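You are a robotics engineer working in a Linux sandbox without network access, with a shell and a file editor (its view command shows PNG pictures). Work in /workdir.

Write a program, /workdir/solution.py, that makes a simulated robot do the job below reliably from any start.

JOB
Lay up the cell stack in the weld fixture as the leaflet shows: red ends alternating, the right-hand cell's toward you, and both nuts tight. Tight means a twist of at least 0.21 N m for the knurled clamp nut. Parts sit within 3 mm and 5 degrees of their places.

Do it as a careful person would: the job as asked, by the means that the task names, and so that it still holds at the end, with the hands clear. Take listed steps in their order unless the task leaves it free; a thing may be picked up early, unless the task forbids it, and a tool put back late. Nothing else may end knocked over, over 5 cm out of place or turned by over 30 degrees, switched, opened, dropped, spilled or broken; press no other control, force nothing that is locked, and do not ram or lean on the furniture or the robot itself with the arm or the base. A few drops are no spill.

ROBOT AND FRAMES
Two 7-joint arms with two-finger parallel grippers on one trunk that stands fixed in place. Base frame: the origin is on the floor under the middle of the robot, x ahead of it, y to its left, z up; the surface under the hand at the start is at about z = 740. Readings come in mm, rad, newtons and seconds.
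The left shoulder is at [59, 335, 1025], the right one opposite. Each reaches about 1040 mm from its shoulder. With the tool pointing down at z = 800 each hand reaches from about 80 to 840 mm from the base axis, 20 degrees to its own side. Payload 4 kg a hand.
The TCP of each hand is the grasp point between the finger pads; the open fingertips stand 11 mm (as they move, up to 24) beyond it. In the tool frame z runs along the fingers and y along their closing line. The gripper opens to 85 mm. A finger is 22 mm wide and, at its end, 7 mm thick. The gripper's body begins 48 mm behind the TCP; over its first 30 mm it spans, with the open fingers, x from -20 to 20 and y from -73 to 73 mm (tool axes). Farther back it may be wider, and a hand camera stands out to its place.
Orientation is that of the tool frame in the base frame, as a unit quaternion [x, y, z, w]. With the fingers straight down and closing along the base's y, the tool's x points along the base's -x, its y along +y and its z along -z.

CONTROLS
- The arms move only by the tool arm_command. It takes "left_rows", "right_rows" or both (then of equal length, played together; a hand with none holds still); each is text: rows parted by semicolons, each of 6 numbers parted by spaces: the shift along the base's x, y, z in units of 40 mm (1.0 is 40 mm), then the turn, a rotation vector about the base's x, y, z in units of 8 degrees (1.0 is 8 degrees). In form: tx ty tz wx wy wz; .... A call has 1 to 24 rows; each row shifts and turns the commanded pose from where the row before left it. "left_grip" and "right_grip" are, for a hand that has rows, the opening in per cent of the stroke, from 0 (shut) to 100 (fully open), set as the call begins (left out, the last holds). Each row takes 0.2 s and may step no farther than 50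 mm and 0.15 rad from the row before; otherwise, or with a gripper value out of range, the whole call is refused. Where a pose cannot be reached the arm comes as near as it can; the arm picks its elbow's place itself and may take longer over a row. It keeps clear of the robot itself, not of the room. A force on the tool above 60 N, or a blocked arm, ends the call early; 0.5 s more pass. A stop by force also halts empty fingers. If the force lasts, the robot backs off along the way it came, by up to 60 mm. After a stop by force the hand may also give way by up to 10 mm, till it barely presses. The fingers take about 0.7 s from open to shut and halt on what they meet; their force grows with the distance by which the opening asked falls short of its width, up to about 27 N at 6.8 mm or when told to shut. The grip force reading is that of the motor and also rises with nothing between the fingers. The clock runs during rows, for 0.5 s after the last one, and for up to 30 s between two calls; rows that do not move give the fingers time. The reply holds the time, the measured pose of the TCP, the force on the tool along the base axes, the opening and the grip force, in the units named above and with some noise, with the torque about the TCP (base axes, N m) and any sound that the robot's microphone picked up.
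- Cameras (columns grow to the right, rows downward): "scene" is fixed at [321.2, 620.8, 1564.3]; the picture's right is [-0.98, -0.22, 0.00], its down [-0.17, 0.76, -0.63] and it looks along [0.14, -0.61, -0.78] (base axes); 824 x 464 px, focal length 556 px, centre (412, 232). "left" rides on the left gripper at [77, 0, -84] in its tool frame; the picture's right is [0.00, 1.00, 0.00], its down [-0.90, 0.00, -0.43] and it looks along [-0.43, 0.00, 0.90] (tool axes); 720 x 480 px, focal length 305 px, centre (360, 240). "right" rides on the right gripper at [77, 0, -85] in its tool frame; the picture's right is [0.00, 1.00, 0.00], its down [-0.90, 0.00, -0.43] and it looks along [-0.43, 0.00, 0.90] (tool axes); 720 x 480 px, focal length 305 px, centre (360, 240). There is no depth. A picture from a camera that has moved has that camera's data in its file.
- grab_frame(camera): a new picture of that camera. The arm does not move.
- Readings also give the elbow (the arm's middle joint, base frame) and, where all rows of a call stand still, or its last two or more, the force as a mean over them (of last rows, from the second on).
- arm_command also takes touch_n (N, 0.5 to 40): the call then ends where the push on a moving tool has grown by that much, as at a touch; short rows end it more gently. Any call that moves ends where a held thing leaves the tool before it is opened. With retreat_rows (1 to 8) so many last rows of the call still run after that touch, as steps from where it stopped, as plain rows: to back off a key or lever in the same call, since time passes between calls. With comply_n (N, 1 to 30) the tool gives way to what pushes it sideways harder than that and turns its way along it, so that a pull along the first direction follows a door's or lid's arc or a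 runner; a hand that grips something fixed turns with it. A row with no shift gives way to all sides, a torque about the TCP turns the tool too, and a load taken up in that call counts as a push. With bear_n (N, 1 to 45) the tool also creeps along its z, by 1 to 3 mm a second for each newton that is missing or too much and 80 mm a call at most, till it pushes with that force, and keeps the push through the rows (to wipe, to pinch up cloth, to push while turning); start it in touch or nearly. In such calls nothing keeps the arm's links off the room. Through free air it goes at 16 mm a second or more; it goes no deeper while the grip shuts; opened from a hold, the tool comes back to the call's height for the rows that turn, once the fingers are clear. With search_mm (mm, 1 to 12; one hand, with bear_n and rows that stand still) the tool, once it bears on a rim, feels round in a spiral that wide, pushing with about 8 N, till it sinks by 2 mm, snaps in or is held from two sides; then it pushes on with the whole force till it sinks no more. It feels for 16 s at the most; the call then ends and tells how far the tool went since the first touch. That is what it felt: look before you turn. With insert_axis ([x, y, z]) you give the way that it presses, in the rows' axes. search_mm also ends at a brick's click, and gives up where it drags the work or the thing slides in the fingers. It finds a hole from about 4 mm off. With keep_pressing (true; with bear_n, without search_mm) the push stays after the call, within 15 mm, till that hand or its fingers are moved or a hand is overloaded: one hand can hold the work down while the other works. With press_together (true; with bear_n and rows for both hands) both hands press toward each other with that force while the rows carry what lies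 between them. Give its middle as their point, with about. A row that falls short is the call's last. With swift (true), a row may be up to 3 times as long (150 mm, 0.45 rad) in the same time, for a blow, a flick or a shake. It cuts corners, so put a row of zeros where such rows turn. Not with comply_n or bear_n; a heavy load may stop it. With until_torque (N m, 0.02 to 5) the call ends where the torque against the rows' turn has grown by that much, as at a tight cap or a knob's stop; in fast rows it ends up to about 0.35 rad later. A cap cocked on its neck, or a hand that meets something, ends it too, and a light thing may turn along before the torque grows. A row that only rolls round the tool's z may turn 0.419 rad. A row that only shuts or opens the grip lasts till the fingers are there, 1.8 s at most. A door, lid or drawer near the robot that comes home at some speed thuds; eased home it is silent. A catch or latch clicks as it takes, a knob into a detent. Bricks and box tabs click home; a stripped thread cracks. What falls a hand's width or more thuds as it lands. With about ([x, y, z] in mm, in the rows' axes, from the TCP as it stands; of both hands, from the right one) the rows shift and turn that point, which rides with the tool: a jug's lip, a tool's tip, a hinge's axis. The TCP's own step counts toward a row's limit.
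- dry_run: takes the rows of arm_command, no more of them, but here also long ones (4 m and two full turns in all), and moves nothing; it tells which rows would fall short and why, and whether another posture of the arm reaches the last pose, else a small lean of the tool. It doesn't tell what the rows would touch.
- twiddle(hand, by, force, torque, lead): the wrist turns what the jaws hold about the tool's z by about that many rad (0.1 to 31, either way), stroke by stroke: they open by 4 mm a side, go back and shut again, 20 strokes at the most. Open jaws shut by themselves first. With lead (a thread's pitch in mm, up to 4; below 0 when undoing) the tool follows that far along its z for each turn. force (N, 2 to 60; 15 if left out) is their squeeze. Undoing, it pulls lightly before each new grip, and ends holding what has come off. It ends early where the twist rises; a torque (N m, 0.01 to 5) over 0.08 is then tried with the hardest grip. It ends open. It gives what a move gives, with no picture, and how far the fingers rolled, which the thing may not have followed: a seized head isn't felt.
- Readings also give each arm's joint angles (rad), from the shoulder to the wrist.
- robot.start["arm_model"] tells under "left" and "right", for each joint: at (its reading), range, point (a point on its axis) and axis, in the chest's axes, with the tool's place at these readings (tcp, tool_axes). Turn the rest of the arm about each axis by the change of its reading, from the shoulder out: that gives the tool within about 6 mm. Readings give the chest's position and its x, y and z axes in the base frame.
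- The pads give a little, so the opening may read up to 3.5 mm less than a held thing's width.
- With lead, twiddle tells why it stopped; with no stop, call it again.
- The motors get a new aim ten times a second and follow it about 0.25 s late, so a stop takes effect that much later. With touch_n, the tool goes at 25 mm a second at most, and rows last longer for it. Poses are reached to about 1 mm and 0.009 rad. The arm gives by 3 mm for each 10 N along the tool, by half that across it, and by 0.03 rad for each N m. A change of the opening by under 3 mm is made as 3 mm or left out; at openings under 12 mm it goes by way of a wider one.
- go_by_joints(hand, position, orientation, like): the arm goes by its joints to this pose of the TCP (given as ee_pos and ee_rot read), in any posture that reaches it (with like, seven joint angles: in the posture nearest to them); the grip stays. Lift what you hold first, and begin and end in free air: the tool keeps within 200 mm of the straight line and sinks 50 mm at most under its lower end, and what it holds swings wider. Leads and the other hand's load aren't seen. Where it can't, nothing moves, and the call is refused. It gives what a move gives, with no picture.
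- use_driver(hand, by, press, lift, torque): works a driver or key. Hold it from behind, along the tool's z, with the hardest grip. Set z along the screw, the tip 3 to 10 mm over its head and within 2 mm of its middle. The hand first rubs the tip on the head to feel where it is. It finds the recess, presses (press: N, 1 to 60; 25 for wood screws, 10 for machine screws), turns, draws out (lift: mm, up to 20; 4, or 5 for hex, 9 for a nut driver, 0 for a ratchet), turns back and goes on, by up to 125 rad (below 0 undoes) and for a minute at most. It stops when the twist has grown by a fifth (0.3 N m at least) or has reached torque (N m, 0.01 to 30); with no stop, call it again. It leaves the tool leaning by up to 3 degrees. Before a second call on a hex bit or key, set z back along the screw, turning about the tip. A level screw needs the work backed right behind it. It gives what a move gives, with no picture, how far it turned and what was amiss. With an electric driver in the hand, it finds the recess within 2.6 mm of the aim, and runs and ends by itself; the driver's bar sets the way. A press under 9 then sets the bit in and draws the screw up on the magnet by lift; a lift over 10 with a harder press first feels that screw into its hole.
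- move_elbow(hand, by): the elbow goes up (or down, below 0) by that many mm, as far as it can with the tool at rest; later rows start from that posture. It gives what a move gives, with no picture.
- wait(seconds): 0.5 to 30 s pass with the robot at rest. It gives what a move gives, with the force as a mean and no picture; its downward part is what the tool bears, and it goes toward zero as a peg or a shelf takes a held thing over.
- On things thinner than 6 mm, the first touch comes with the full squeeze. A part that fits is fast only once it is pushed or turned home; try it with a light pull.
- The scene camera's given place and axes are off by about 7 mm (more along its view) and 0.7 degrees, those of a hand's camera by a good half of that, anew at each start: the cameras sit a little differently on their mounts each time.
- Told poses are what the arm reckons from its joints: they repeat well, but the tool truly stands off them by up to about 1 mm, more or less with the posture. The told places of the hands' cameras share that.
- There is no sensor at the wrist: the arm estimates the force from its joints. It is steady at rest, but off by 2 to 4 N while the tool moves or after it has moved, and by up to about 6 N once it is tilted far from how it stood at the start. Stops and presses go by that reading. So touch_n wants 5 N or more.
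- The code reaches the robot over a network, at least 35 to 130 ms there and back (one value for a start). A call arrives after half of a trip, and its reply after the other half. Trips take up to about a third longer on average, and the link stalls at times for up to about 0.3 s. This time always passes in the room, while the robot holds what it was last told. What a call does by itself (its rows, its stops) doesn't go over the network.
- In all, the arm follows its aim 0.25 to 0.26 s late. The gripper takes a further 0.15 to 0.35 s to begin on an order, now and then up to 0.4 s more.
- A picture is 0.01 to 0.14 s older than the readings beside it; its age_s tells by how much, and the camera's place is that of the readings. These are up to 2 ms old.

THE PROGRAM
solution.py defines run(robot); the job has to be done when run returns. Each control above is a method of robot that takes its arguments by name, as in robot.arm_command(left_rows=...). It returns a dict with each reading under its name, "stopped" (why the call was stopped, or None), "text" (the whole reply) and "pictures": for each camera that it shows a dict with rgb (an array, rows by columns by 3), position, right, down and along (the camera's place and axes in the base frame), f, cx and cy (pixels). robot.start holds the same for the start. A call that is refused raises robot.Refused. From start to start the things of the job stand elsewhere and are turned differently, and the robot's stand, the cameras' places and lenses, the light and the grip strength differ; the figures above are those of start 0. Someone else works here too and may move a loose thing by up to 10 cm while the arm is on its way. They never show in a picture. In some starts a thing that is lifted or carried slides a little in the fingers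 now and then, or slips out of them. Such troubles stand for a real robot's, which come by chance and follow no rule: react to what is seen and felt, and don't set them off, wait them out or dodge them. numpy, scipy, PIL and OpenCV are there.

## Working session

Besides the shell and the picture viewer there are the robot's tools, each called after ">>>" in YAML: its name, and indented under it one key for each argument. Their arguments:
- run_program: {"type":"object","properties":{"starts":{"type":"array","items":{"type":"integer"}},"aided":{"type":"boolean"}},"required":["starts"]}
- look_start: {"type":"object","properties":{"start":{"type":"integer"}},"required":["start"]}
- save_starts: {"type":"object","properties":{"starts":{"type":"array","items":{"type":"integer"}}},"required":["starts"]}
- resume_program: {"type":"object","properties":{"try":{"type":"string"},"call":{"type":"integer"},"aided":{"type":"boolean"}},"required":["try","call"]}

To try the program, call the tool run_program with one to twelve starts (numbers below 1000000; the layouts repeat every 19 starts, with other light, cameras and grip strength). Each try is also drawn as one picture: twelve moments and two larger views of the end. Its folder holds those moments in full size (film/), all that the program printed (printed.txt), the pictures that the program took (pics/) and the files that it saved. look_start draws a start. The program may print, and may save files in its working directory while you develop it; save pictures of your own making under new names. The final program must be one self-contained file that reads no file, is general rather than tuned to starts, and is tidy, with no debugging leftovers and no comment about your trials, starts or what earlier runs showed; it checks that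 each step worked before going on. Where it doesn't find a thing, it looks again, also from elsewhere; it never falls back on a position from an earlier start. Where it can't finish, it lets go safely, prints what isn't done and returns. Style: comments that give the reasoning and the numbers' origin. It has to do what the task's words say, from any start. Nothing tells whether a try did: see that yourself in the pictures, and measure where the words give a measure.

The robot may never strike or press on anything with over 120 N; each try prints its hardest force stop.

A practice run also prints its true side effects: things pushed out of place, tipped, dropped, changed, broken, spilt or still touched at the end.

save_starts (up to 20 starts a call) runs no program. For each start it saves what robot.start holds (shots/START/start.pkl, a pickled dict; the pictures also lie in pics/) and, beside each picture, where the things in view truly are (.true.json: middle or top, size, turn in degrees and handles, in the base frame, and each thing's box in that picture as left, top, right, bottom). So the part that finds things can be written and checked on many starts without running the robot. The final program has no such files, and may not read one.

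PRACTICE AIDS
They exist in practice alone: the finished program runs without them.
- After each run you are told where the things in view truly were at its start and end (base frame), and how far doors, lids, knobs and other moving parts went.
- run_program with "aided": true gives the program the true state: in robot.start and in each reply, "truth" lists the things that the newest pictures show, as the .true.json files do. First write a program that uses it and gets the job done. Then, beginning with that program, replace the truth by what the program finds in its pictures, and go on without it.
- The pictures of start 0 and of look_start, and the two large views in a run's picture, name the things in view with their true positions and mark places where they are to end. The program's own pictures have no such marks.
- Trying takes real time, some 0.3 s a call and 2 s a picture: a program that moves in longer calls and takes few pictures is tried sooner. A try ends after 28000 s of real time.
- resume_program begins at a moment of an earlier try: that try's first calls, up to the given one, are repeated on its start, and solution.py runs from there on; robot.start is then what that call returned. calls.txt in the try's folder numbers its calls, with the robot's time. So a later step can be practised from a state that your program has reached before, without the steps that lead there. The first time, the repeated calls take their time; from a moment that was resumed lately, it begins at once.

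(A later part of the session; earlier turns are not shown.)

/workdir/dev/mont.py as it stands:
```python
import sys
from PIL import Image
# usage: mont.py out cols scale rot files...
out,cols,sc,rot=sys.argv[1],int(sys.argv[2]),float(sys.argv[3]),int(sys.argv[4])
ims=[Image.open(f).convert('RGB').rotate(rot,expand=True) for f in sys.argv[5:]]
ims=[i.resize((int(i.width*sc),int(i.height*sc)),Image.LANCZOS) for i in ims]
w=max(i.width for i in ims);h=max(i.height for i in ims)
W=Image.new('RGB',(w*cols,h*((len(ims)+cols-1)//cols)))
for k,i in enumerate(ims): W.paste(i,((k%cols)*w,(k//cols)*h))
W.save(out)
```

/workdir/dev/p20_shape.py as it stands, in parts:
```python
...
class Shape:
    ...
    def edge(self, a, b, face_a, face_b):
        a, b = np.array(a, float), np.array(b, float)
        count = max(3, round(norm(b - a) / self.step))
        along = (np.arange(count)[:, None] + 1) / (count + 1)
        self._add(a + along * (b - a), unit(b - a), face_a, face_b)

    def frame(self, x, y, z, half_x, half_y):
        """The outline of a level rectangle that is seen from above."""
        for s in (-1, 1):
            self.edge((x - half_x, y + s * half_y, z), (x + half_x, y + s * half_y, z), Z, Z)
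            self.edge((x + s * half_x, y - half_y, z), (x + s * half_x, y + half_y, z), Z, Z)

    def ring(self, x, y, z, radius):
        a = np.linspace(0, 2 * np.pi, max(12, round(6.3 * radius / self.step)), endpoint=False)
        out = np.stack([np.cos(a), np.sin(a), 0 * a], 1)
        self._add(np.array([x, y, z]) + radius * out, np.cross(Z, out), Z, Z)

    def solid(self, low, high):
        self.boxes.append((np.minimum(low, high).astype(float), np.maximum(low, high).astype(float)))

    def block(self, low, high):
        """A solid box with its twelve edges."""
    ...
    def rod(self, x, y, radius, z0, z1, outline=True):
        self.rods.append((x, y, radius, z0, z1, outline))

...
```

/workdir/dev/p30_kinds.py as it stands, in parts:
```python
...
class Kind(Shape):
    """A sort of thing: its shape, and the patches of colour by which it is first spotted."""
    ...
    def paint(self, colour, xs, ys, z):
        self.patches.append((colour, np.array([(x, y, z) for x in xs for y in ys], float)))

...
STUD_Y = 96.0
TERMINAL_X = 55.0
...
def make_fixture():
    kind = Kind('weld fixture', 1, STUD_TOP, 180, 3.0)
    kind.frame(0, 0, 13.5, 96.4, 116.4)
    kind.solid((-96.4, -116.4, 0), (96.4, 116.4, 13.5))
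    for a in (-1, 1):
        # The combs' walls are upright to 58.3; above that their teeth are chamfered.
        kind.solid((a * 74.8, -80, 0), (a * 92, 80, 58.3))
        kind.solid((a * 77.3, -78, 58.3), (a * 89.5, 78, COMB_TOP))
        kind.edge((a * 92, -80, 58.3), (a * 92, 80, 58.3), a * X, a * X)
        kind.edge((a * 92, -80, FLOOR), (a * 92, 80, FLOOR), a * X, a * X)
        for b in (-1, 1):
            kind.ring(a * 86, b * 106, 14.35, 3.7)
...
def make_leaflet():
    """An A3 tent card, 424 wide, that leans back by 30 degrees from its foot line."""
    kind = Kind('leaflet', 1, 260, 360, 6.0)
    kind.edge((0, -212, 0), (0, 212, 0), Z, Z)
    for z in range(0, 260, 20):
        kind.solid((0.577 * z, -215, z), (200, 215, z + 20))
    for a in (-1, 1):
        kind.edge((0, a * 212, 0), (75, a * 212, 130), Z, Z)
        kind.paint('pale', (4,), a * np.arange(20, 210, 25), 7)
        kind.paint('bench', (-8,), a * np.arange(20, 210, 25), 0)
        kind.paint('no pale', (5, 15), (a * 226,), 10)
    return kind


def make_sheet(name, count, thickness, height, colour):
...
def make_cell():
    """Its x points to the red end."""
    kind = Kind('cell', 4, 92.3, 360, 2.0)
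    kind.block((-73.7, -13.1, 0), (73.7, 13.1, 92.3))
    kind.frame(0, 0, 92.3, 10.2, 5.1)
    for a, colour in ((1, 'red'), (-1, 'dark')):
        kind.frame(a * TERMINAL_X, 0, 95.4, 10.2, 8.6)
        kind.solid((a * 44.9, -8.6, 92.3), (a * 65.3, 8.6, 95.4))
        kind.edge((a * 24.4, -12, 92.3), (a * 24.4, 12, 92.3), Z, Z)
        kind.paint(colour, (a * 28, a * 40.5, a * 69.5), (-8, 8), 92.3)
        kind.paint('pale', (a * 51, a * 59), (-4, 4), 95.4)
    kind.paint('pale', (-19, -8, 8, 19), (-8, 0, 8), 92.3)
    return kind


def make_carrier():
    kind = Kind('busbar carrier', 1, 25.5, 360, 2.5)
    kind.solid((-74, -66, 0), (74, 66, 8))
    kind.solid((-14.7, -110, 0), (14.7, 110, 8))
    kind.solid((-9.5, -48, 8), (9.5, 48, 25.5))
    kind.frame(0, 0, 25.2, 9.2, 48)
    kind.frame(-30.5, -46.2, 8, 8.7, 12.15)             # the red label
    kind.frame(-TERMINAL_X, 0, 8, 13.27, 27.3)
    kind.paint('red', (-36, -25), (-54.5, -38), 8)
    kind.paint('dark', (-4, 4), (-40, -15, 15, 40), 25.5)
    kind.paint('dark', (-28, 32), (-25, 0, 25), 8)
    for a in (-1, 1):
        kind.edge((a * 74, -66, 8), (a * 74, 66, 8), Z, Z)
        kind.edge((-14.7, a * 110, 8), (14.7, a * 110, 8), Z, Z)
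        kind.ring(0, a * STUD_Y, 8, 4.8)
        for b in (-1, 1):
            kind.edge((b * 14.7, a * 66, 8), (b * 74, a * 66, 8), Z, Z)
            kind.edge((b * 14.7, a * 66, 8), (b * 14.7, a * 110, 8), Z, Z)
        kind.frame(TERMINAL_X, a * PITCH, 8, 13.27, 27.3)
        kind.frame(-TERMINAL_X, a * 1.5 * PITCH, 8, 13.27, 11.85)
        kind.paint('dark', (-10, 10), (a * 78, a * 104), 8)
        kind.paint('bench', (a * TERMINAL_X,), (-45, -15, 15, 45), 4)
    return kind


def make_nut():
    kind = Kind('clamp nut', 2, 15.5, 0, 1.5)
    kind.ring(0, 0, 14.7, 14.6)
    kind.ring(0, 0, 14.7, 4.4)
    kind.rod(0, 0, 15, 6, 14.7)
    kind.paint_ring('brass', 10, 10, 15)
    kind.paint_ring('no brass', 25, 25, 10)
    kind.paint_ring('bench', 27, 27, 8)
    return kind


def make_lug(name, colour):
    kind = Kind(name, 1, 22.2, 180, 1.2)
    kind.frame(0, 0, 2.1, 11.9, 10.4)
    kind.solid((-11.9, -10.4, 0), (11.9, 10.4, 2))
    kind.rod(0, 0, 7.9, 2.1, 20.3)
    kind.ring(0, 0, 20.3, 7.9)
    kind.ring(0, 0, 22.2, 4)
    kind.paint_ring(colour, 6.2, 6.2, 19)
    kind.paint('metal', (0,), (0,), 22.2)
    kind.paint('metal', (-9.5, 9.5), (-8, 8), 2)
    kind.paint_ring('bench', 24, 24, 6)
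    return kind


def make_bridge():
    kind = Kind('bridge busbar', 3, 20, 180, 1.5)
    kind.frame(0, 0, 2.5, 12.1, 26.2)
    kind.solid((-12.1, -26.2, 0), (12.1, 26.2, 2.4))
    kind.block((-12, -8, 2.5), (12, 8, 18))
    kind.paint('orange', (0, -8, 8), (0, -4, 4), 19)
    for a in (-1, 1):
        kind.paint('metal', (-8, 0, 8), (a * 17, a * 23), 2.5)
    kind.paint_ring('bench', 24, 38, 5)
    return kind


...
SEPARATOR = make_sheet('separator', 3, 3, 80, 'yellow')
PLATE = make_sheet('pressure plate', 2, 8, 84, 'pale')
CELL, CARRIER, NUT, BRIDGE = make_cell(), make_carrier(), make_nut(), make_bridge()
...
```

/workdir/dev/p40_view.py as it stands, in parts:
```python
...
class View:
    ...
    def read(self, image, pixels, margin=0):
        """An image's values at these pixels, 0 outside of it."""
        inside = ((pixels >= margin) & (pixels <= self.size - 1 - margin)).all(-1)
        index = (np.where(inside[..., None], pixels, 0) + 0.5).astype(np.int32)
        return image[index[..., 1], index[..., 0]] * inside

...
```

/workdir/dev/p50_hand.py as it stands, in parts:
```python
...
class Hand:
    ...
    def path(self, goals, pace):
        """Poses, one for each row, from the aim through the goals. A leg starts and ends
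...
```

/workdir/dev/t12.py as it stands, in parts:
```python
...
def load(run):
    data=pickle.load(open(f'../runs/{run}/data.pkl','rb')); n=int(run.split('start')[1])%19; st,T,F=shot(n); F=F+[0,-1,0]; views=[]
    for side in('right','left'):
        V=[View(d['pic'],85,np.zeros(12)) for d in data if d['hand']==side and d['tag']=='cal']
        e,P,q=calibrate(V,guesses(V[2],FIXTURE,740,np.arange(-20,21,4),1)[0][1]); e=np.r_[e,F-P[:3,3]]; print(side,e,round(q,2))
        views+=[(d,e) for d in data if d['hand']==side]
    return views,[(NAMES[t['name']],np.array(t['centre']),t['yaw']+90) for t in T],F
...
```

View /workdir/start0/pics/000_scene.png

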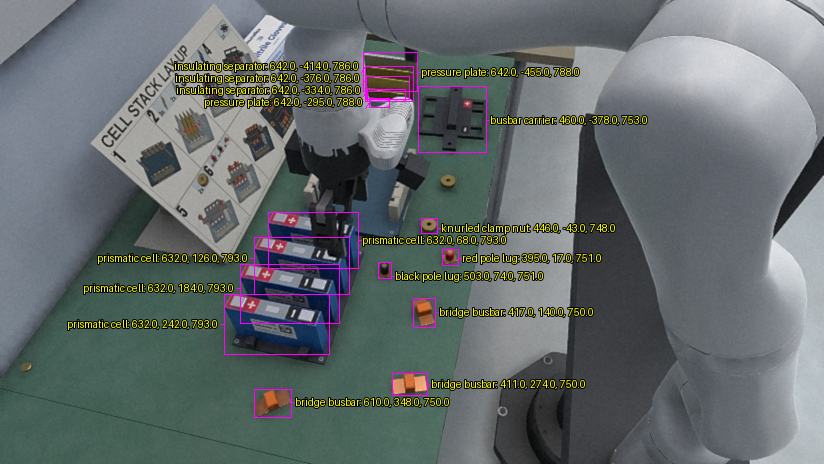

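```bash
cd /workdir; ls -t v | head -80; ls runs; ls runs/006_start2 runs/006_start2/pics; sed -n 80,200p v/layouts.txt
```

```text
m.png
bare_006_start8.png
bare_006_start15.png
bare_006_start9.png
bare_006_start2.png
m2.png
d43.png
d42.png
d41.png
d40.png
d39.png
d38.png
d37.png
d36.png
d35.png
d34.png
d33.png
d32.png
d31.png
d30.png
d29.png
d28.png
d27.png
d26.png
d25.png
d24.png
d23.png
d22.png
d21.png
d20.png
d19.png
d18.png
d17.png
d16.png
d15.png
d14.png
d13.png
d12.png
d11.png
d10.png
d9.png
d8.png
d7.png
d6.png
d5.png
d4.png
d3.png
d2.png
d1.png
d0.png
leaf.png
layouts.txt
scenes_c.png
scenes_b.png
scenes_a.png
002_start9
003_start0
004_start1
005_start11
006_start15
006_start2
006_start8
006_start9
runs/006_start2:
calls.txt
data.pkl
film
film.png
pics
printed.txt
solution.py

runs/006_start2/pics:
000_left.json
000_left.png
000_right.json
000_right.png
000_scene.json
000_scene.png
005_right.json
005_right.png
008_right.json
008_right.png
011_right.json
011_right.png
015_right.json
015_right.png
018_right.json
018_right.png
022_right.json
022_right.png
025_right.json
025_right.png
028_right.json
028_right.png
033_left.json
033_left.png
037_left.json
037_left.png
040_left.json
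040_left.png
044_left.json
044_left.png
047_left.json
047_left.png
051_left.json
051_left.png
054_left.json
054_left.png
057_left.json
057_left.png
     prismatic cell (682,118,793|-90) (682,176,793|-90) (682,234,793|-90) (877,253,787|88)
     red pole lug (427,181,751|-84)
9 [421.5, 183.1, 1110.4] [484.2, -247.1, 1066.6] [0.1, 0.0, 1024.7] [0.001, 1.0, 0.001, 0.001] [637, 305, 305]
     black pole lug (438,214,751|68)
     bridge busbar (396,4,750|94) (420,119,750|86) (426,340,750|-16)
     busbar carrier (461,-317,753|-93)
     insulating sep (642,-314,786|-90) (642,-276,786|-90) (642,-234,786|-90)
     knurled clamp  (483,-58,748|60)
     pressure plate (642,-355,788|-90) (642,-195,788|-90)
     prismatic cell (632,226,793|-90) (632,284,793|-90) (664,457,753|122) (675,118,787|-90)
     red pole lug (424,-150,751|91)
10 [419.0, 189.1, 1072.0] [465.7, -280.1, 1047.8] [0.0, 0.1, 1024.7] [0.0, 1.0, 0.0, 0.0] [536, 305, 305]
     black pole lug (390,43,751|-178)
     bridge busbar (383,102,750|43) (409,332,750|128) (456,231,750|-58)
     busbar carrier (407,-334,753|-94)
     insulating sep (592,-364,786|-90) (592,-326,786|-90) (592,-284,786|-90)
     knurled clamp  (374,-63,748|156)
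     pressure plate (592,-405,788|-90) (592,-245,788|-90)
     prismatic cell (556,338,792|-127) (582,118,793|-90) (582,176,793|-90) (582,234,793|-90)
     red pole lug (398,210,751|-64)
11 [419.7, 187.5, 1111.6] [446.5, -109.3, 1062.3] [-0.1, -0.3, 1024.9] [0.0, 1.0, -0.001, 0.001] [454, 305, 305]
     black pole lug (567,157,751|94)
     bridge busbar (455,408,750|163) (488,111,750|165) (520,459,750|75)
     busbar carrier (513,-312,753|91)
     insulating sep (692,-314,786|-90) (692,-276,786|-90) (692,-234,786|-90)
     knurled clamp  (477,-32,748|78)
     pressure plate (692,-355,788|-90) (692,-195,788|-90)
     prismatic cell (682,168,793|-90) (682,226,793|-90) (682,284,793|-90) (682,342,793|-90)
     red pole lug (478,199,751|-55)
12 [412.3, 204.6, 1100.9] [370.6, -65.1, 1141.2] [0.1, 0.1, 1024.8] [0.0, 1.0, 0.001, 0.001] [556, 305, 305]
     black pole lug (372,228,751|-65)
     bridge busbar (353,327,750|111) (431,313,750|14) (491,472,750|-93)
     busbar carrier (409,-266,753|-86)
     insulating sep (592,-314,786|-90) (592,-276,786|-90) (592,-234,786|-90)
     knurled clamp  (361,15,748|160)
     pressure plate (592,-355,788|-90) (592,-195,788|-90)
     prismatic cell (582,168,793|-90) (582,226,793|-90) (582,284,793|-90) (688,413,787|60)
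     red pole lug (472,210,751|58)
13 [447.5, 104.5, 1036.0] [407.2, -214.6, 1088.8] [-0.1, -0.3, 1024.8] [0.0, 1.0, 0.0, 0.0] [458, 305, 305]
     black pole lug (735,22,751|18)
     bridge busbar (383,-149,750|154) (458,385,750|-148) (490,245,750|57)
     busbar carrier (412,-383,753|100)
     insulating sep (642,-364,786|-90) (642,-326,786|-90) (642,-284,786|-90)
     knurled clamp  (401,6,748|-179)
     pressure plate (642,-405,788|-90) (642,-245,788|-90)
     prismatic cell (632,118,793|-90) (632,176,793|-90) (632,234,793|-90) (802,251,787|-119)
     red pole lug (441,-232,751|6)
14 [368.1, 77.8, 1133.0] [453.4, -301.6, 1079.6] [0.1, -0.1, 1024.8] [0.0, 1.0, 0.0, 0.0] [575, 305, 305]
     black pole lug (424,215,751|-22)
     bridge busbar (348,70,750|-126) (419,119,750|35) (702,383,750|176)
     busbar carrier (416,-391,753|-91)
     insulating sep (592,-364,786|-90) (592,-326,786|-90) (592,-284,786|-90)
     knurled clamp  (381,-84,748|112)
     pressure plate (592,-405,788|-90) (592,-245,788|-90)
     prismatic cell (394,267,787|-91) (582,118,793|-90) (582,176,793|-90) (582,234,793|-90)
     red pole lug (404,-9,751|-177)
15 [440.2, 320.0, 1071.9] [374.1, -42.9, 1091.3] [-0.1, 0.2, 1024.7] [-0.001, 1.0, -0.001, 0.0] [545, 305, 305]
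     black pole lug (590,94,751|86)
     bridge busbar (274,140,750|134) (291,248,750|113) (332,370,750|-1)
     busbar carrier (312,-161,753|94)
     insulating sep (492,-264,786|-90) (492,-226,786|-90) (492,-184,786|-90)
     knurled clamp  (326,46,748|-22)
     pressure plate (492,-305,788|-90) (492,-145,788|-90)
     prismatic cell (482,218,793|-90) (482,276,793|-90) (482,334,793|-90) (510,474,791|-15)
     red pole lug (359,297,751|-10)
16 [421.3, 183.9, 1074.7] [434.2, -150.7, 1135.0] [0.1, -0.1, 1024.7] [0.0, 1.0, 0.0, 0.0] [542, 305, 305]
     black pole lug (707,-75,751|20)
     bridge busbar (363,132,750|75) (456,319,750|104) (677,350,750|119)
     busbar carrier (403,-344,753|-92)
     insulating sep (592,-364,786|-90) (592,-326,786|-90) (592,-284,786|-90)
     knurled clamp  (372,-29,748|78)
     pressure plate (592,-405,788|-90) (592,-245,788|-90)
     prismatic cell (582,118,793|-90) (582,176,793|-90) (582,234,793|-90) (582,292,793|-90)
     red pole lug (356,-153,751|103)
17 [451.8, 86.6, 1091.7] [454.3, -298.4, 1088.3] [0.1, 0.0, 1024.8] [-0.001, 1.0, 0.001, 0.0] [637, 305, 305]
     black pole lug (616,66,751|14)
     bridge busbar (249,58,750|82) (299,175,750|-67) (343,17,750|66)
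     busbar carrier (289,-408,753|-91)
     insulating sep (492,-464,786|-90) (492,-426,786|-90) (492,-384,786|-90)
     knurled clamp  (287,-130,748|-161)
     pressure plate (492,-505,788|-90) (492,-345,788|-90)
     prismatic cell (426,279,787|-64) (482,18,793|-90) (482,76,793|-90) (482,134,793|-90)
     red pole lug (599,-167,751|68)
18 [434.5, 149.1, 1110.9] [408.6, -210.9, 1140.1] [0.1, 0.0, 1024.7] [0.0, 1.0, 0.0, 0.0] [637, 305, 305]
     black pole lug (289,191,751|98)
     bridge busbar (337,-65,750|83) (406,178,750|171) (646,360,750|66)
     busbar carrier (347,-301,753|-90)
     insulating sep (542,-364,786|-90) (542,-326,786|-90) (542,-284,786|-90)
     knurled clamp  (322,66,748|-62)
     pressure plate (542,-405,788|-90) (542,-245,788|-90)
     prismatic cell (417,407,787|-127) (532,118,793|-90) (532,176,793|-90) (532,234,793|-90)
     red pole lug (359,233,751|20)
```

View /workdir/v/leaf.png

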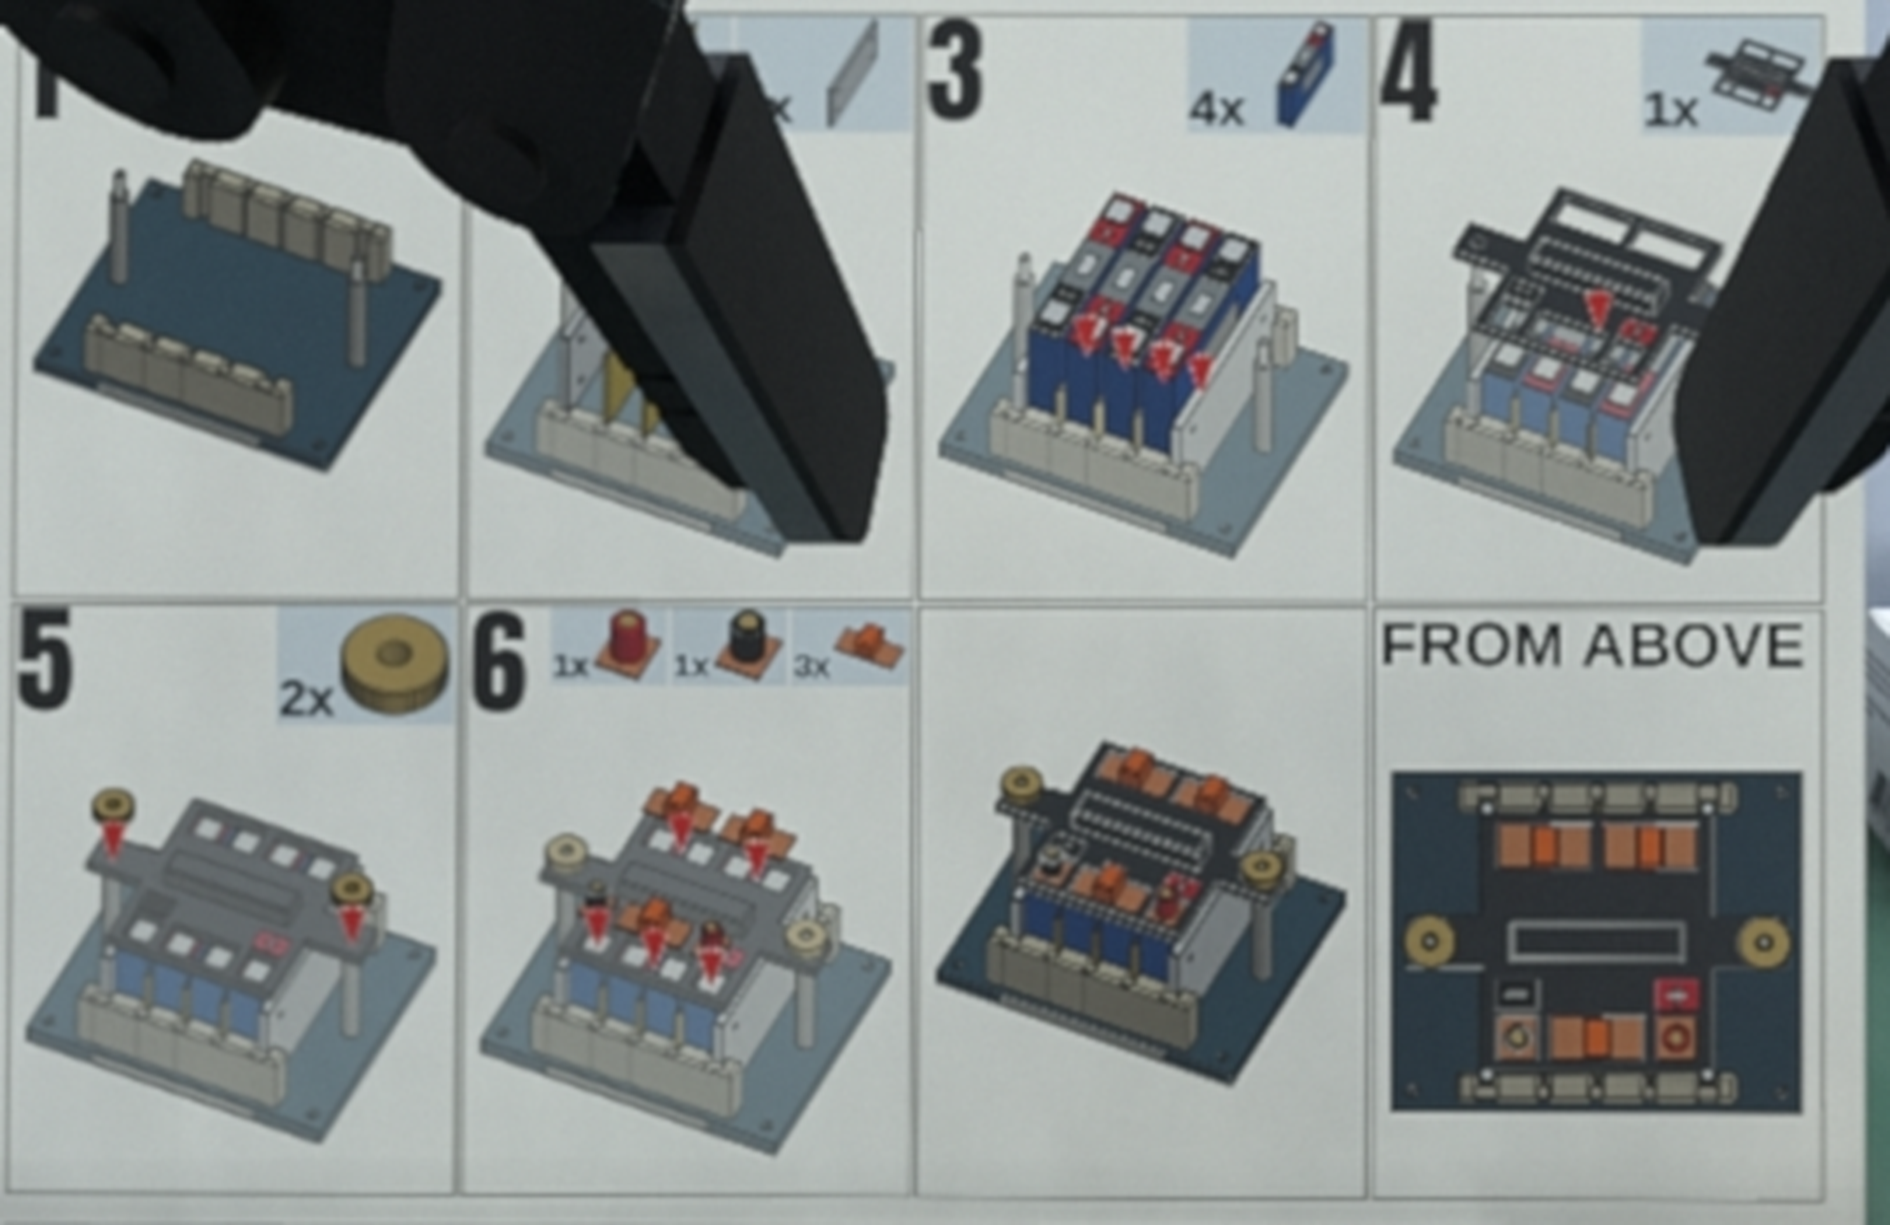

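```bash
cd /workdir; python3 dev/mont.py v/m.png 3 0.75 180 runs/006_start9/pics/0{05,08,11,15,18,22}_right.png runs/006_start9/pics/0{33,37,40}_left.png; ls runs/006_start9/pics | grep png
```

```text
000_left.png
000_right.png
000_scene.png
005_right.png
008_right.png
011_right.png
015_right.png
019_right.png
022_right.png
026_right.png
029_right.png
034_left.png
038_left.png
041_left.png
045_left.png
048_left.png
052_left.png
055_left.png
059_left.pngTraceback (most recent call last):
  File "/workdir/dev/mont.py", line 5, in <module>
    ims=[Image.open(f).convert('RGB').rotate(rot,expand=True) for f in sys.argv[5:]]
         ~~~~~~~~~~^^^
    fp = builtins.open(filename, "rb")
FileNotFoundError: [Errno 2] No such file or directory: 'runs/006_start9/pics/018_right.png'
```

```bash
cd /workdir; python3 dev/mont.py v/m.png 3 0.85 180 runs/006_start9/pics/0{05,08,11,15,19,22}_right.png runs/006_start9/pics/0{34,38,41}_left.png; cat runs/006_start9/calls.txt | head -30; cat runs/006_start9/printed.txt
```

```text
1 3.6 s arm_command
2 3.7 s dry_run
3 5.7 s arm_command
4 5.8 s grab_frame
5 5.9 s dry_run
6 8.1 s arm_command
7 8.2 s grab_frame
8 8.3 s dry_run
9 10.5 s arm_command
10 10.6 s grab_frame
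11 10.7 s dry_run
12 13.3 s arm_command
13 13.4 s grab_frame
14 13.5 s dry_run
15 16.8 s arm_command
16 16.9 s grab_frame
17 17.0 s dry_run
18 20.6 s arm_command
19 20.7 s grab_frame
20 20.8 s dry_run
21 22.4 s arm_command
22 22.5 s grab_frame
23 22.6 s dry_run
24 25.1 s arm_command
25 25.2 s grab_frame
26 31.0 s arm_command
27 31.1 s dry_run
28 33.9 s arm_command
29 34.0 s grab_frame
30 34.2 s dry_run
[591.7 -19.6 740. ]
front right [486.6 -83.5 965.6   0.7   8.   -5. ] [-0.0, 0.78, -0.98, 1.3, 0.52, 1.46, 2.13] slack 134
front right [ 486.6 -313.5  965.6    0.7    8.    -5. ] [-0.59, 0.69, -1.07, 1.53, 0.53, 1.4, 2.52] slack 188
rack right [ 649.8 -291.2  995.5   -0.    -0.    -5. ] [-0.28, 0.88, -0.94, 0.93, 0.67, 1.59, 2.62] slack 65
cal right [558.7 -16.7 968.2  -1.3 -14.9  -5. ] [0.21, 0.74, -0.86, 1.32, 0.81, 1.23, 1.91] slack 136
cal right [591.7 -43.8 945.5  -0.   -0.  -90. ] [0.25, 0.86, -0.6, 0.98, 0.45, 1.41, 0.83] slack 71
cal right [ 509.3  -19.6  924.3    0.   -20.  -180. ] [0.65, 0.51, -0.12, 1.66, 0.43, 0.76, -1.02] slack 216
back right [ 612.5  -19.6  952.8    0.   -22.  -180. ] [0.54, 0.64, -0.13, 1.34, 0.38, 0.89, -0.83] slack 139
back right [ 612.5 -279.6  952.8    0.   -22.  -180. ] [-0.06, 0.44, -0.24, 1.7, 0.25, 0.65, -0.31] slack 229
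front left [486.6 154.4 965.6  -0.7   8.    5. ] [0.12, 0.56, -0.38, 1.42, 0.13, 1.32, 2.56] slack 160
front left [486.6 384.4 965.6  -0.7   8.    5. ] [-0.39, 0.5, -0.4, 1.52, 0.18, 1.3, 3.01] slack 186
rack left [649.8 252.  995.5   0.   -0.    5. ] [-0.02, 0.77, -0.38, 0.92, 0.27, 1.49, 2.77] slack 61
cal left [558.7 -22.5 968.2   1.3 -14.9   5. ] [0.55, 0.67, -0.3, 1.21, 0.43, 1.14, 2.12] slack 114
cal left [591.7   4.6 945.5   0.   -0.   90. ] [0.52, 0.84, -0.07, 0.89, 0.05, 1.41, 1.0] slack 52
cal left [509.3 -19.6 924.3  -0.  -20.  180. ] [1.08, 0.58, 0.46, 1.58, -0.03, 0.76, -0.7] slack 190
back left [612.5 180.4 952.8  -0.  -22.  180. ] [0.57, 0.48, 0.36, 1.64, -0.1, 0.68, -0.21] slack 209
back left [612.5 380.4 952.8  -0.  -22.  180. ] [0.06, 0.43, 0.25, 1.71, -0.27, 0.65, 0.34] slack 230
```

View /workdir/v/m.png

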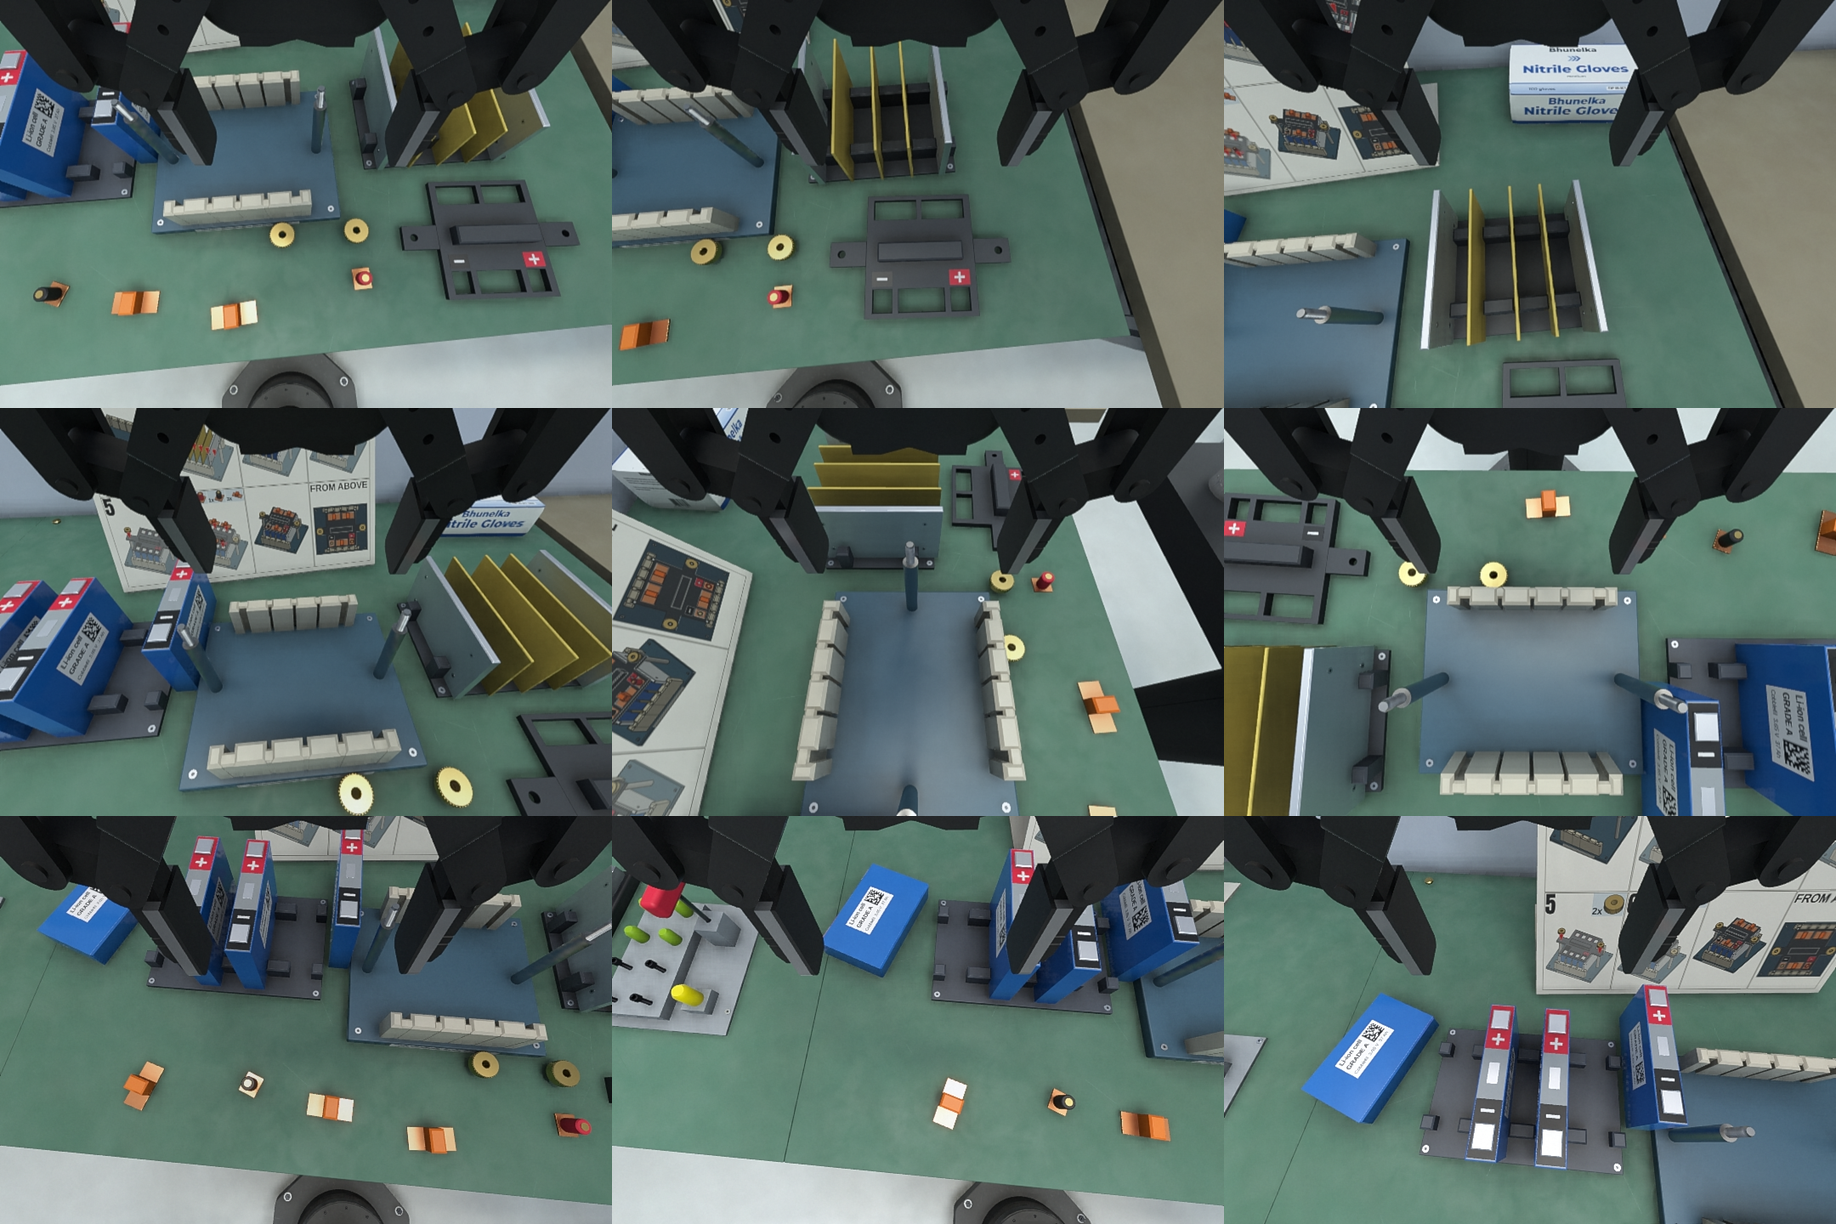

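```bash
cd /workdir/dev; python3 - <<'EOF'
import re
s=open('p30_kinds.py').read()
def rep(a,b):
    global s
    assert a in s,a
    s=s.replace(a,b)
rep("""    kind.frame(0, 0, 13.5, 96.4, 116.4)
    kind.solid((-96.4, -116.4, 0), (96.4, 116.4, 13.5))""","""    kind.frame(0, 0, 12.2, 96.9, 116.9)
    kind.solid((-96.9, -116.9, 0), (96.9, 116.9, 12.2))""")
rep("""    kind = Kind('leaflet', 1, 260, 360, 6.0)
    kind.edge((0, -212, 0), (0, 212, 0), Z, Z)
    for z in range(0, 260, 20):
        kind.solid((0.577 * z, -215, z), (200, 215, z + 20))
    for a in (-1, 1):
        kind.edge((0, a * 212, 0), (75, a * 212, 130), Z, Z)
        kind.paint('pale', (4,), a * np.arange(20, 210, 25), 7)
        kind.paint('bench', (-8,), a * np.arange(20, 210, 25), 0)
        kind.paint('no pale', (5, 15), (a * 226,), 10)
    return kind""","""    kind = Kind('leaflet', 1, 260, 360, 6.0)
    for z in range(0, 260, 20):
        kind.solid((0.577 * z, -215, z), (200, 215, z + 20))
    return kind""")
rep("""    kind = Kind('cell', 4, 92.3, 360, 2.0)
    kind.block((-73.7, -13.1, 0), (73.7, 13.1, 92.3))
    kind.frame(0, 0, 92.3, 10.2, 5.1)
    for a, colour in ((1, 'red'), (-1, 'dark')):
        kind.frame(a * TERMINAL_X, 0, 95.4, 10.2, 8.6)
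        kind.solid((a * 44.9, -8.6, 92.3), (a * 65.3, 8.6, 95.4))
        kind.edge((a * 24.4, -12, 92.3), (a * 24.4, 12, 92.3), Z, Z)
        kind.paint(colour, (a * 28, a * 40.5, a * 69.5), (-8, 8), 92.3)
        kind.paint('pale', (a * 51, a * 59), (-4, 4), 95.4)
    kind.paint('pale', (-19, -8, 8, 19), (-8, 0, 8), 92.3)""","""    kind = Kind('cell', 4, 91, 360, 2.0)
    kind.block((-73.8, -13, 0), (73.8, 13, 91))
    kind.frame(0, 0, 91.6, 10.2, 5.1)                   # the vent
    for a, colour in ((1, 'red'), (-1, 'dark')):
        kind.frame(a * TERMINAL_X, 0, 94.2, 10, 8.6)
        kind.solid((a * 45, -8.6, 91), (a * 65, 8.6, 94.2))
        kind.edge((a * 24.15, -12, 91), (a * 24.15, 12, 91), Z, Z)
        kind.paint(colour, (a * 28, a * 40.5, a * 69.5), (-8, 8), 91)
        kind.paint('pale', (a * 51, a * 59), (-4, 4), 94.2)
    kind.paint('pale', (-19, -8, 8, 19), (-8, 0, 8), 91)""")
rep("""    kind = Kind('busbar carrier', 1, 25.5, 360, 2.5)""","""    kind = Kind('busbar carrier', 1, 25, 360, 2.5)""")
rep("""    kind.solid((-9.5, -48, 8), (9.5, 48, 25.5))
    kind.frame(0, 0, 25.2, 9.2, 48)""","""    kind.solid((-9.1, -50, 8), (9.1, 50, 24.6))
    kind.frame(0, 0, 24.6, 9.1, 50)""")
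rep("13.27, 27.3)\n    kind.paint('red'","13.15, 27.15)\n    kind.paint('red'")
rep("(-40, -15, 15, 40), 25.5)","(-40, -15, 15, 40), 25)")
rep("kind.ring(0, a * STUD_Y, 8, 4.8)","kind.ring(0, a * STUD_Y, 8, 4.55)")
rep("8, 13.27, 27.3)","8, 13.15, 27.15)")
rep("8, 13.27, 11.85)","8, 13.15, 11.7)")
rep("""    kind.ring(0, 0, 14.7, 14.6)
    kind.ring(0, 0, 14.7, 4.4)
    kind.rod(0, 0, 15, 6, 14.7)""","""    kind.ring(0, 0, 15, 14.65)
    kind.ring(0, 0, 15, 4.4)
    kind.rod(0, 0, 14.5, 0, 15)""")
rep("""    kind.frame(0, 0, 2.1, 11.9, 10.4)
    kind.solid((-11.9, -10.4, 0), (11.9, 10.4, 2))
    kind.rod(0, 0, 7.9, 2.1, 20.3)
    kind.ring(0, 0, 20.3, 7.9)""","""    kind.frame(0, 0, 2, 12, 10.5)
    kind.solid((-12, -10.5, 0), (12, 10.5, 2))
    kind.rod(0, 0, 7.75, 2, 20.3)
    kind.ring(0, 0, 20.3, 7.75)""")
rep("""    kind.frame(0, 0, 2.5, 12.1, 26.2)
    kind.solid((-12.1, -26.2, 0), (12.1, 26.2, 2.4))
    kind.block((-12, -8, 2.5), (12, 8, 18))""","""    kind.frame(0, 0, 2.5, 12, 26)
    kind.solid((-12, -26, 0), (12, 26, 2.4))
    kind.block((-12, -7.9, 2.5), (12, 7.9, 17.8))""")
rep("make_sheet('pressure plate', 2, 8, 84, 'pale')","make_sheet('pressure plate', 2, 7.6, 83.5, 'pale')")
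open('p30_kinds.py','w').write(s)
EOF
python3 t12.py 2>/dev/null; python3 - <<'EOF'
import os; os.chdir('/workdir/dev')
import sys; sys.path.insert(0,'.')
from t12 import *
for r in ('006_start2','006_start8','006_start9','006_start15'):
    views,T,F=load(r)
EOF
```

```text
{}
right [-2.81  2.7   1.39  0.14  0.15  0.1   0.4  -0.15 -0.13 -0.74  1.31  0.57] 0.71
left [-2.98  1.35  8.78 -0.1   0.08 -0.15  0.31 -0.18  0.9  -0.87  0.01 -0.07] 0.64
right [-0.39 -2.23 -0.08  0.16  0.1   0.02  0.51  0.1   0.14  0.19 -0.17 -0.13] 0.67
left [-0.22 -4.13 -9.17 -0.09 -0.06 -0.04  0.69 -0.04 -0.55  0.72  1.83 -0.96] 0.68
right [-2.48  1.51 -9.12 -0.24 -0.13 -0.16  0.51 -0.16 -0.17 -0.76 -0.5   0.17] 0.7
left [-1.51  0.73  0.17  0.    0.21  0.27  0.57  0.1  -1.11  0.25 -0.37 -1.93] 0.71
right [ -0.59   1.59 -10.55   0.05  -0.21  -0.55   0.64   0.1   -0.93  -0.02   1.04  -0.07] 0.73
left [-1.52 -0.37 -2.21  0.   -0.18  0.08  0.28  0.06 -0.51  0.25 -0.59 -0.49] 0.74
```

```bash
cd /workdir; python3 dev/mont.py v/m.png 4 1.3 0 v/bare_006_start{2,8,9,15}.png
```

```text
(no output)
```

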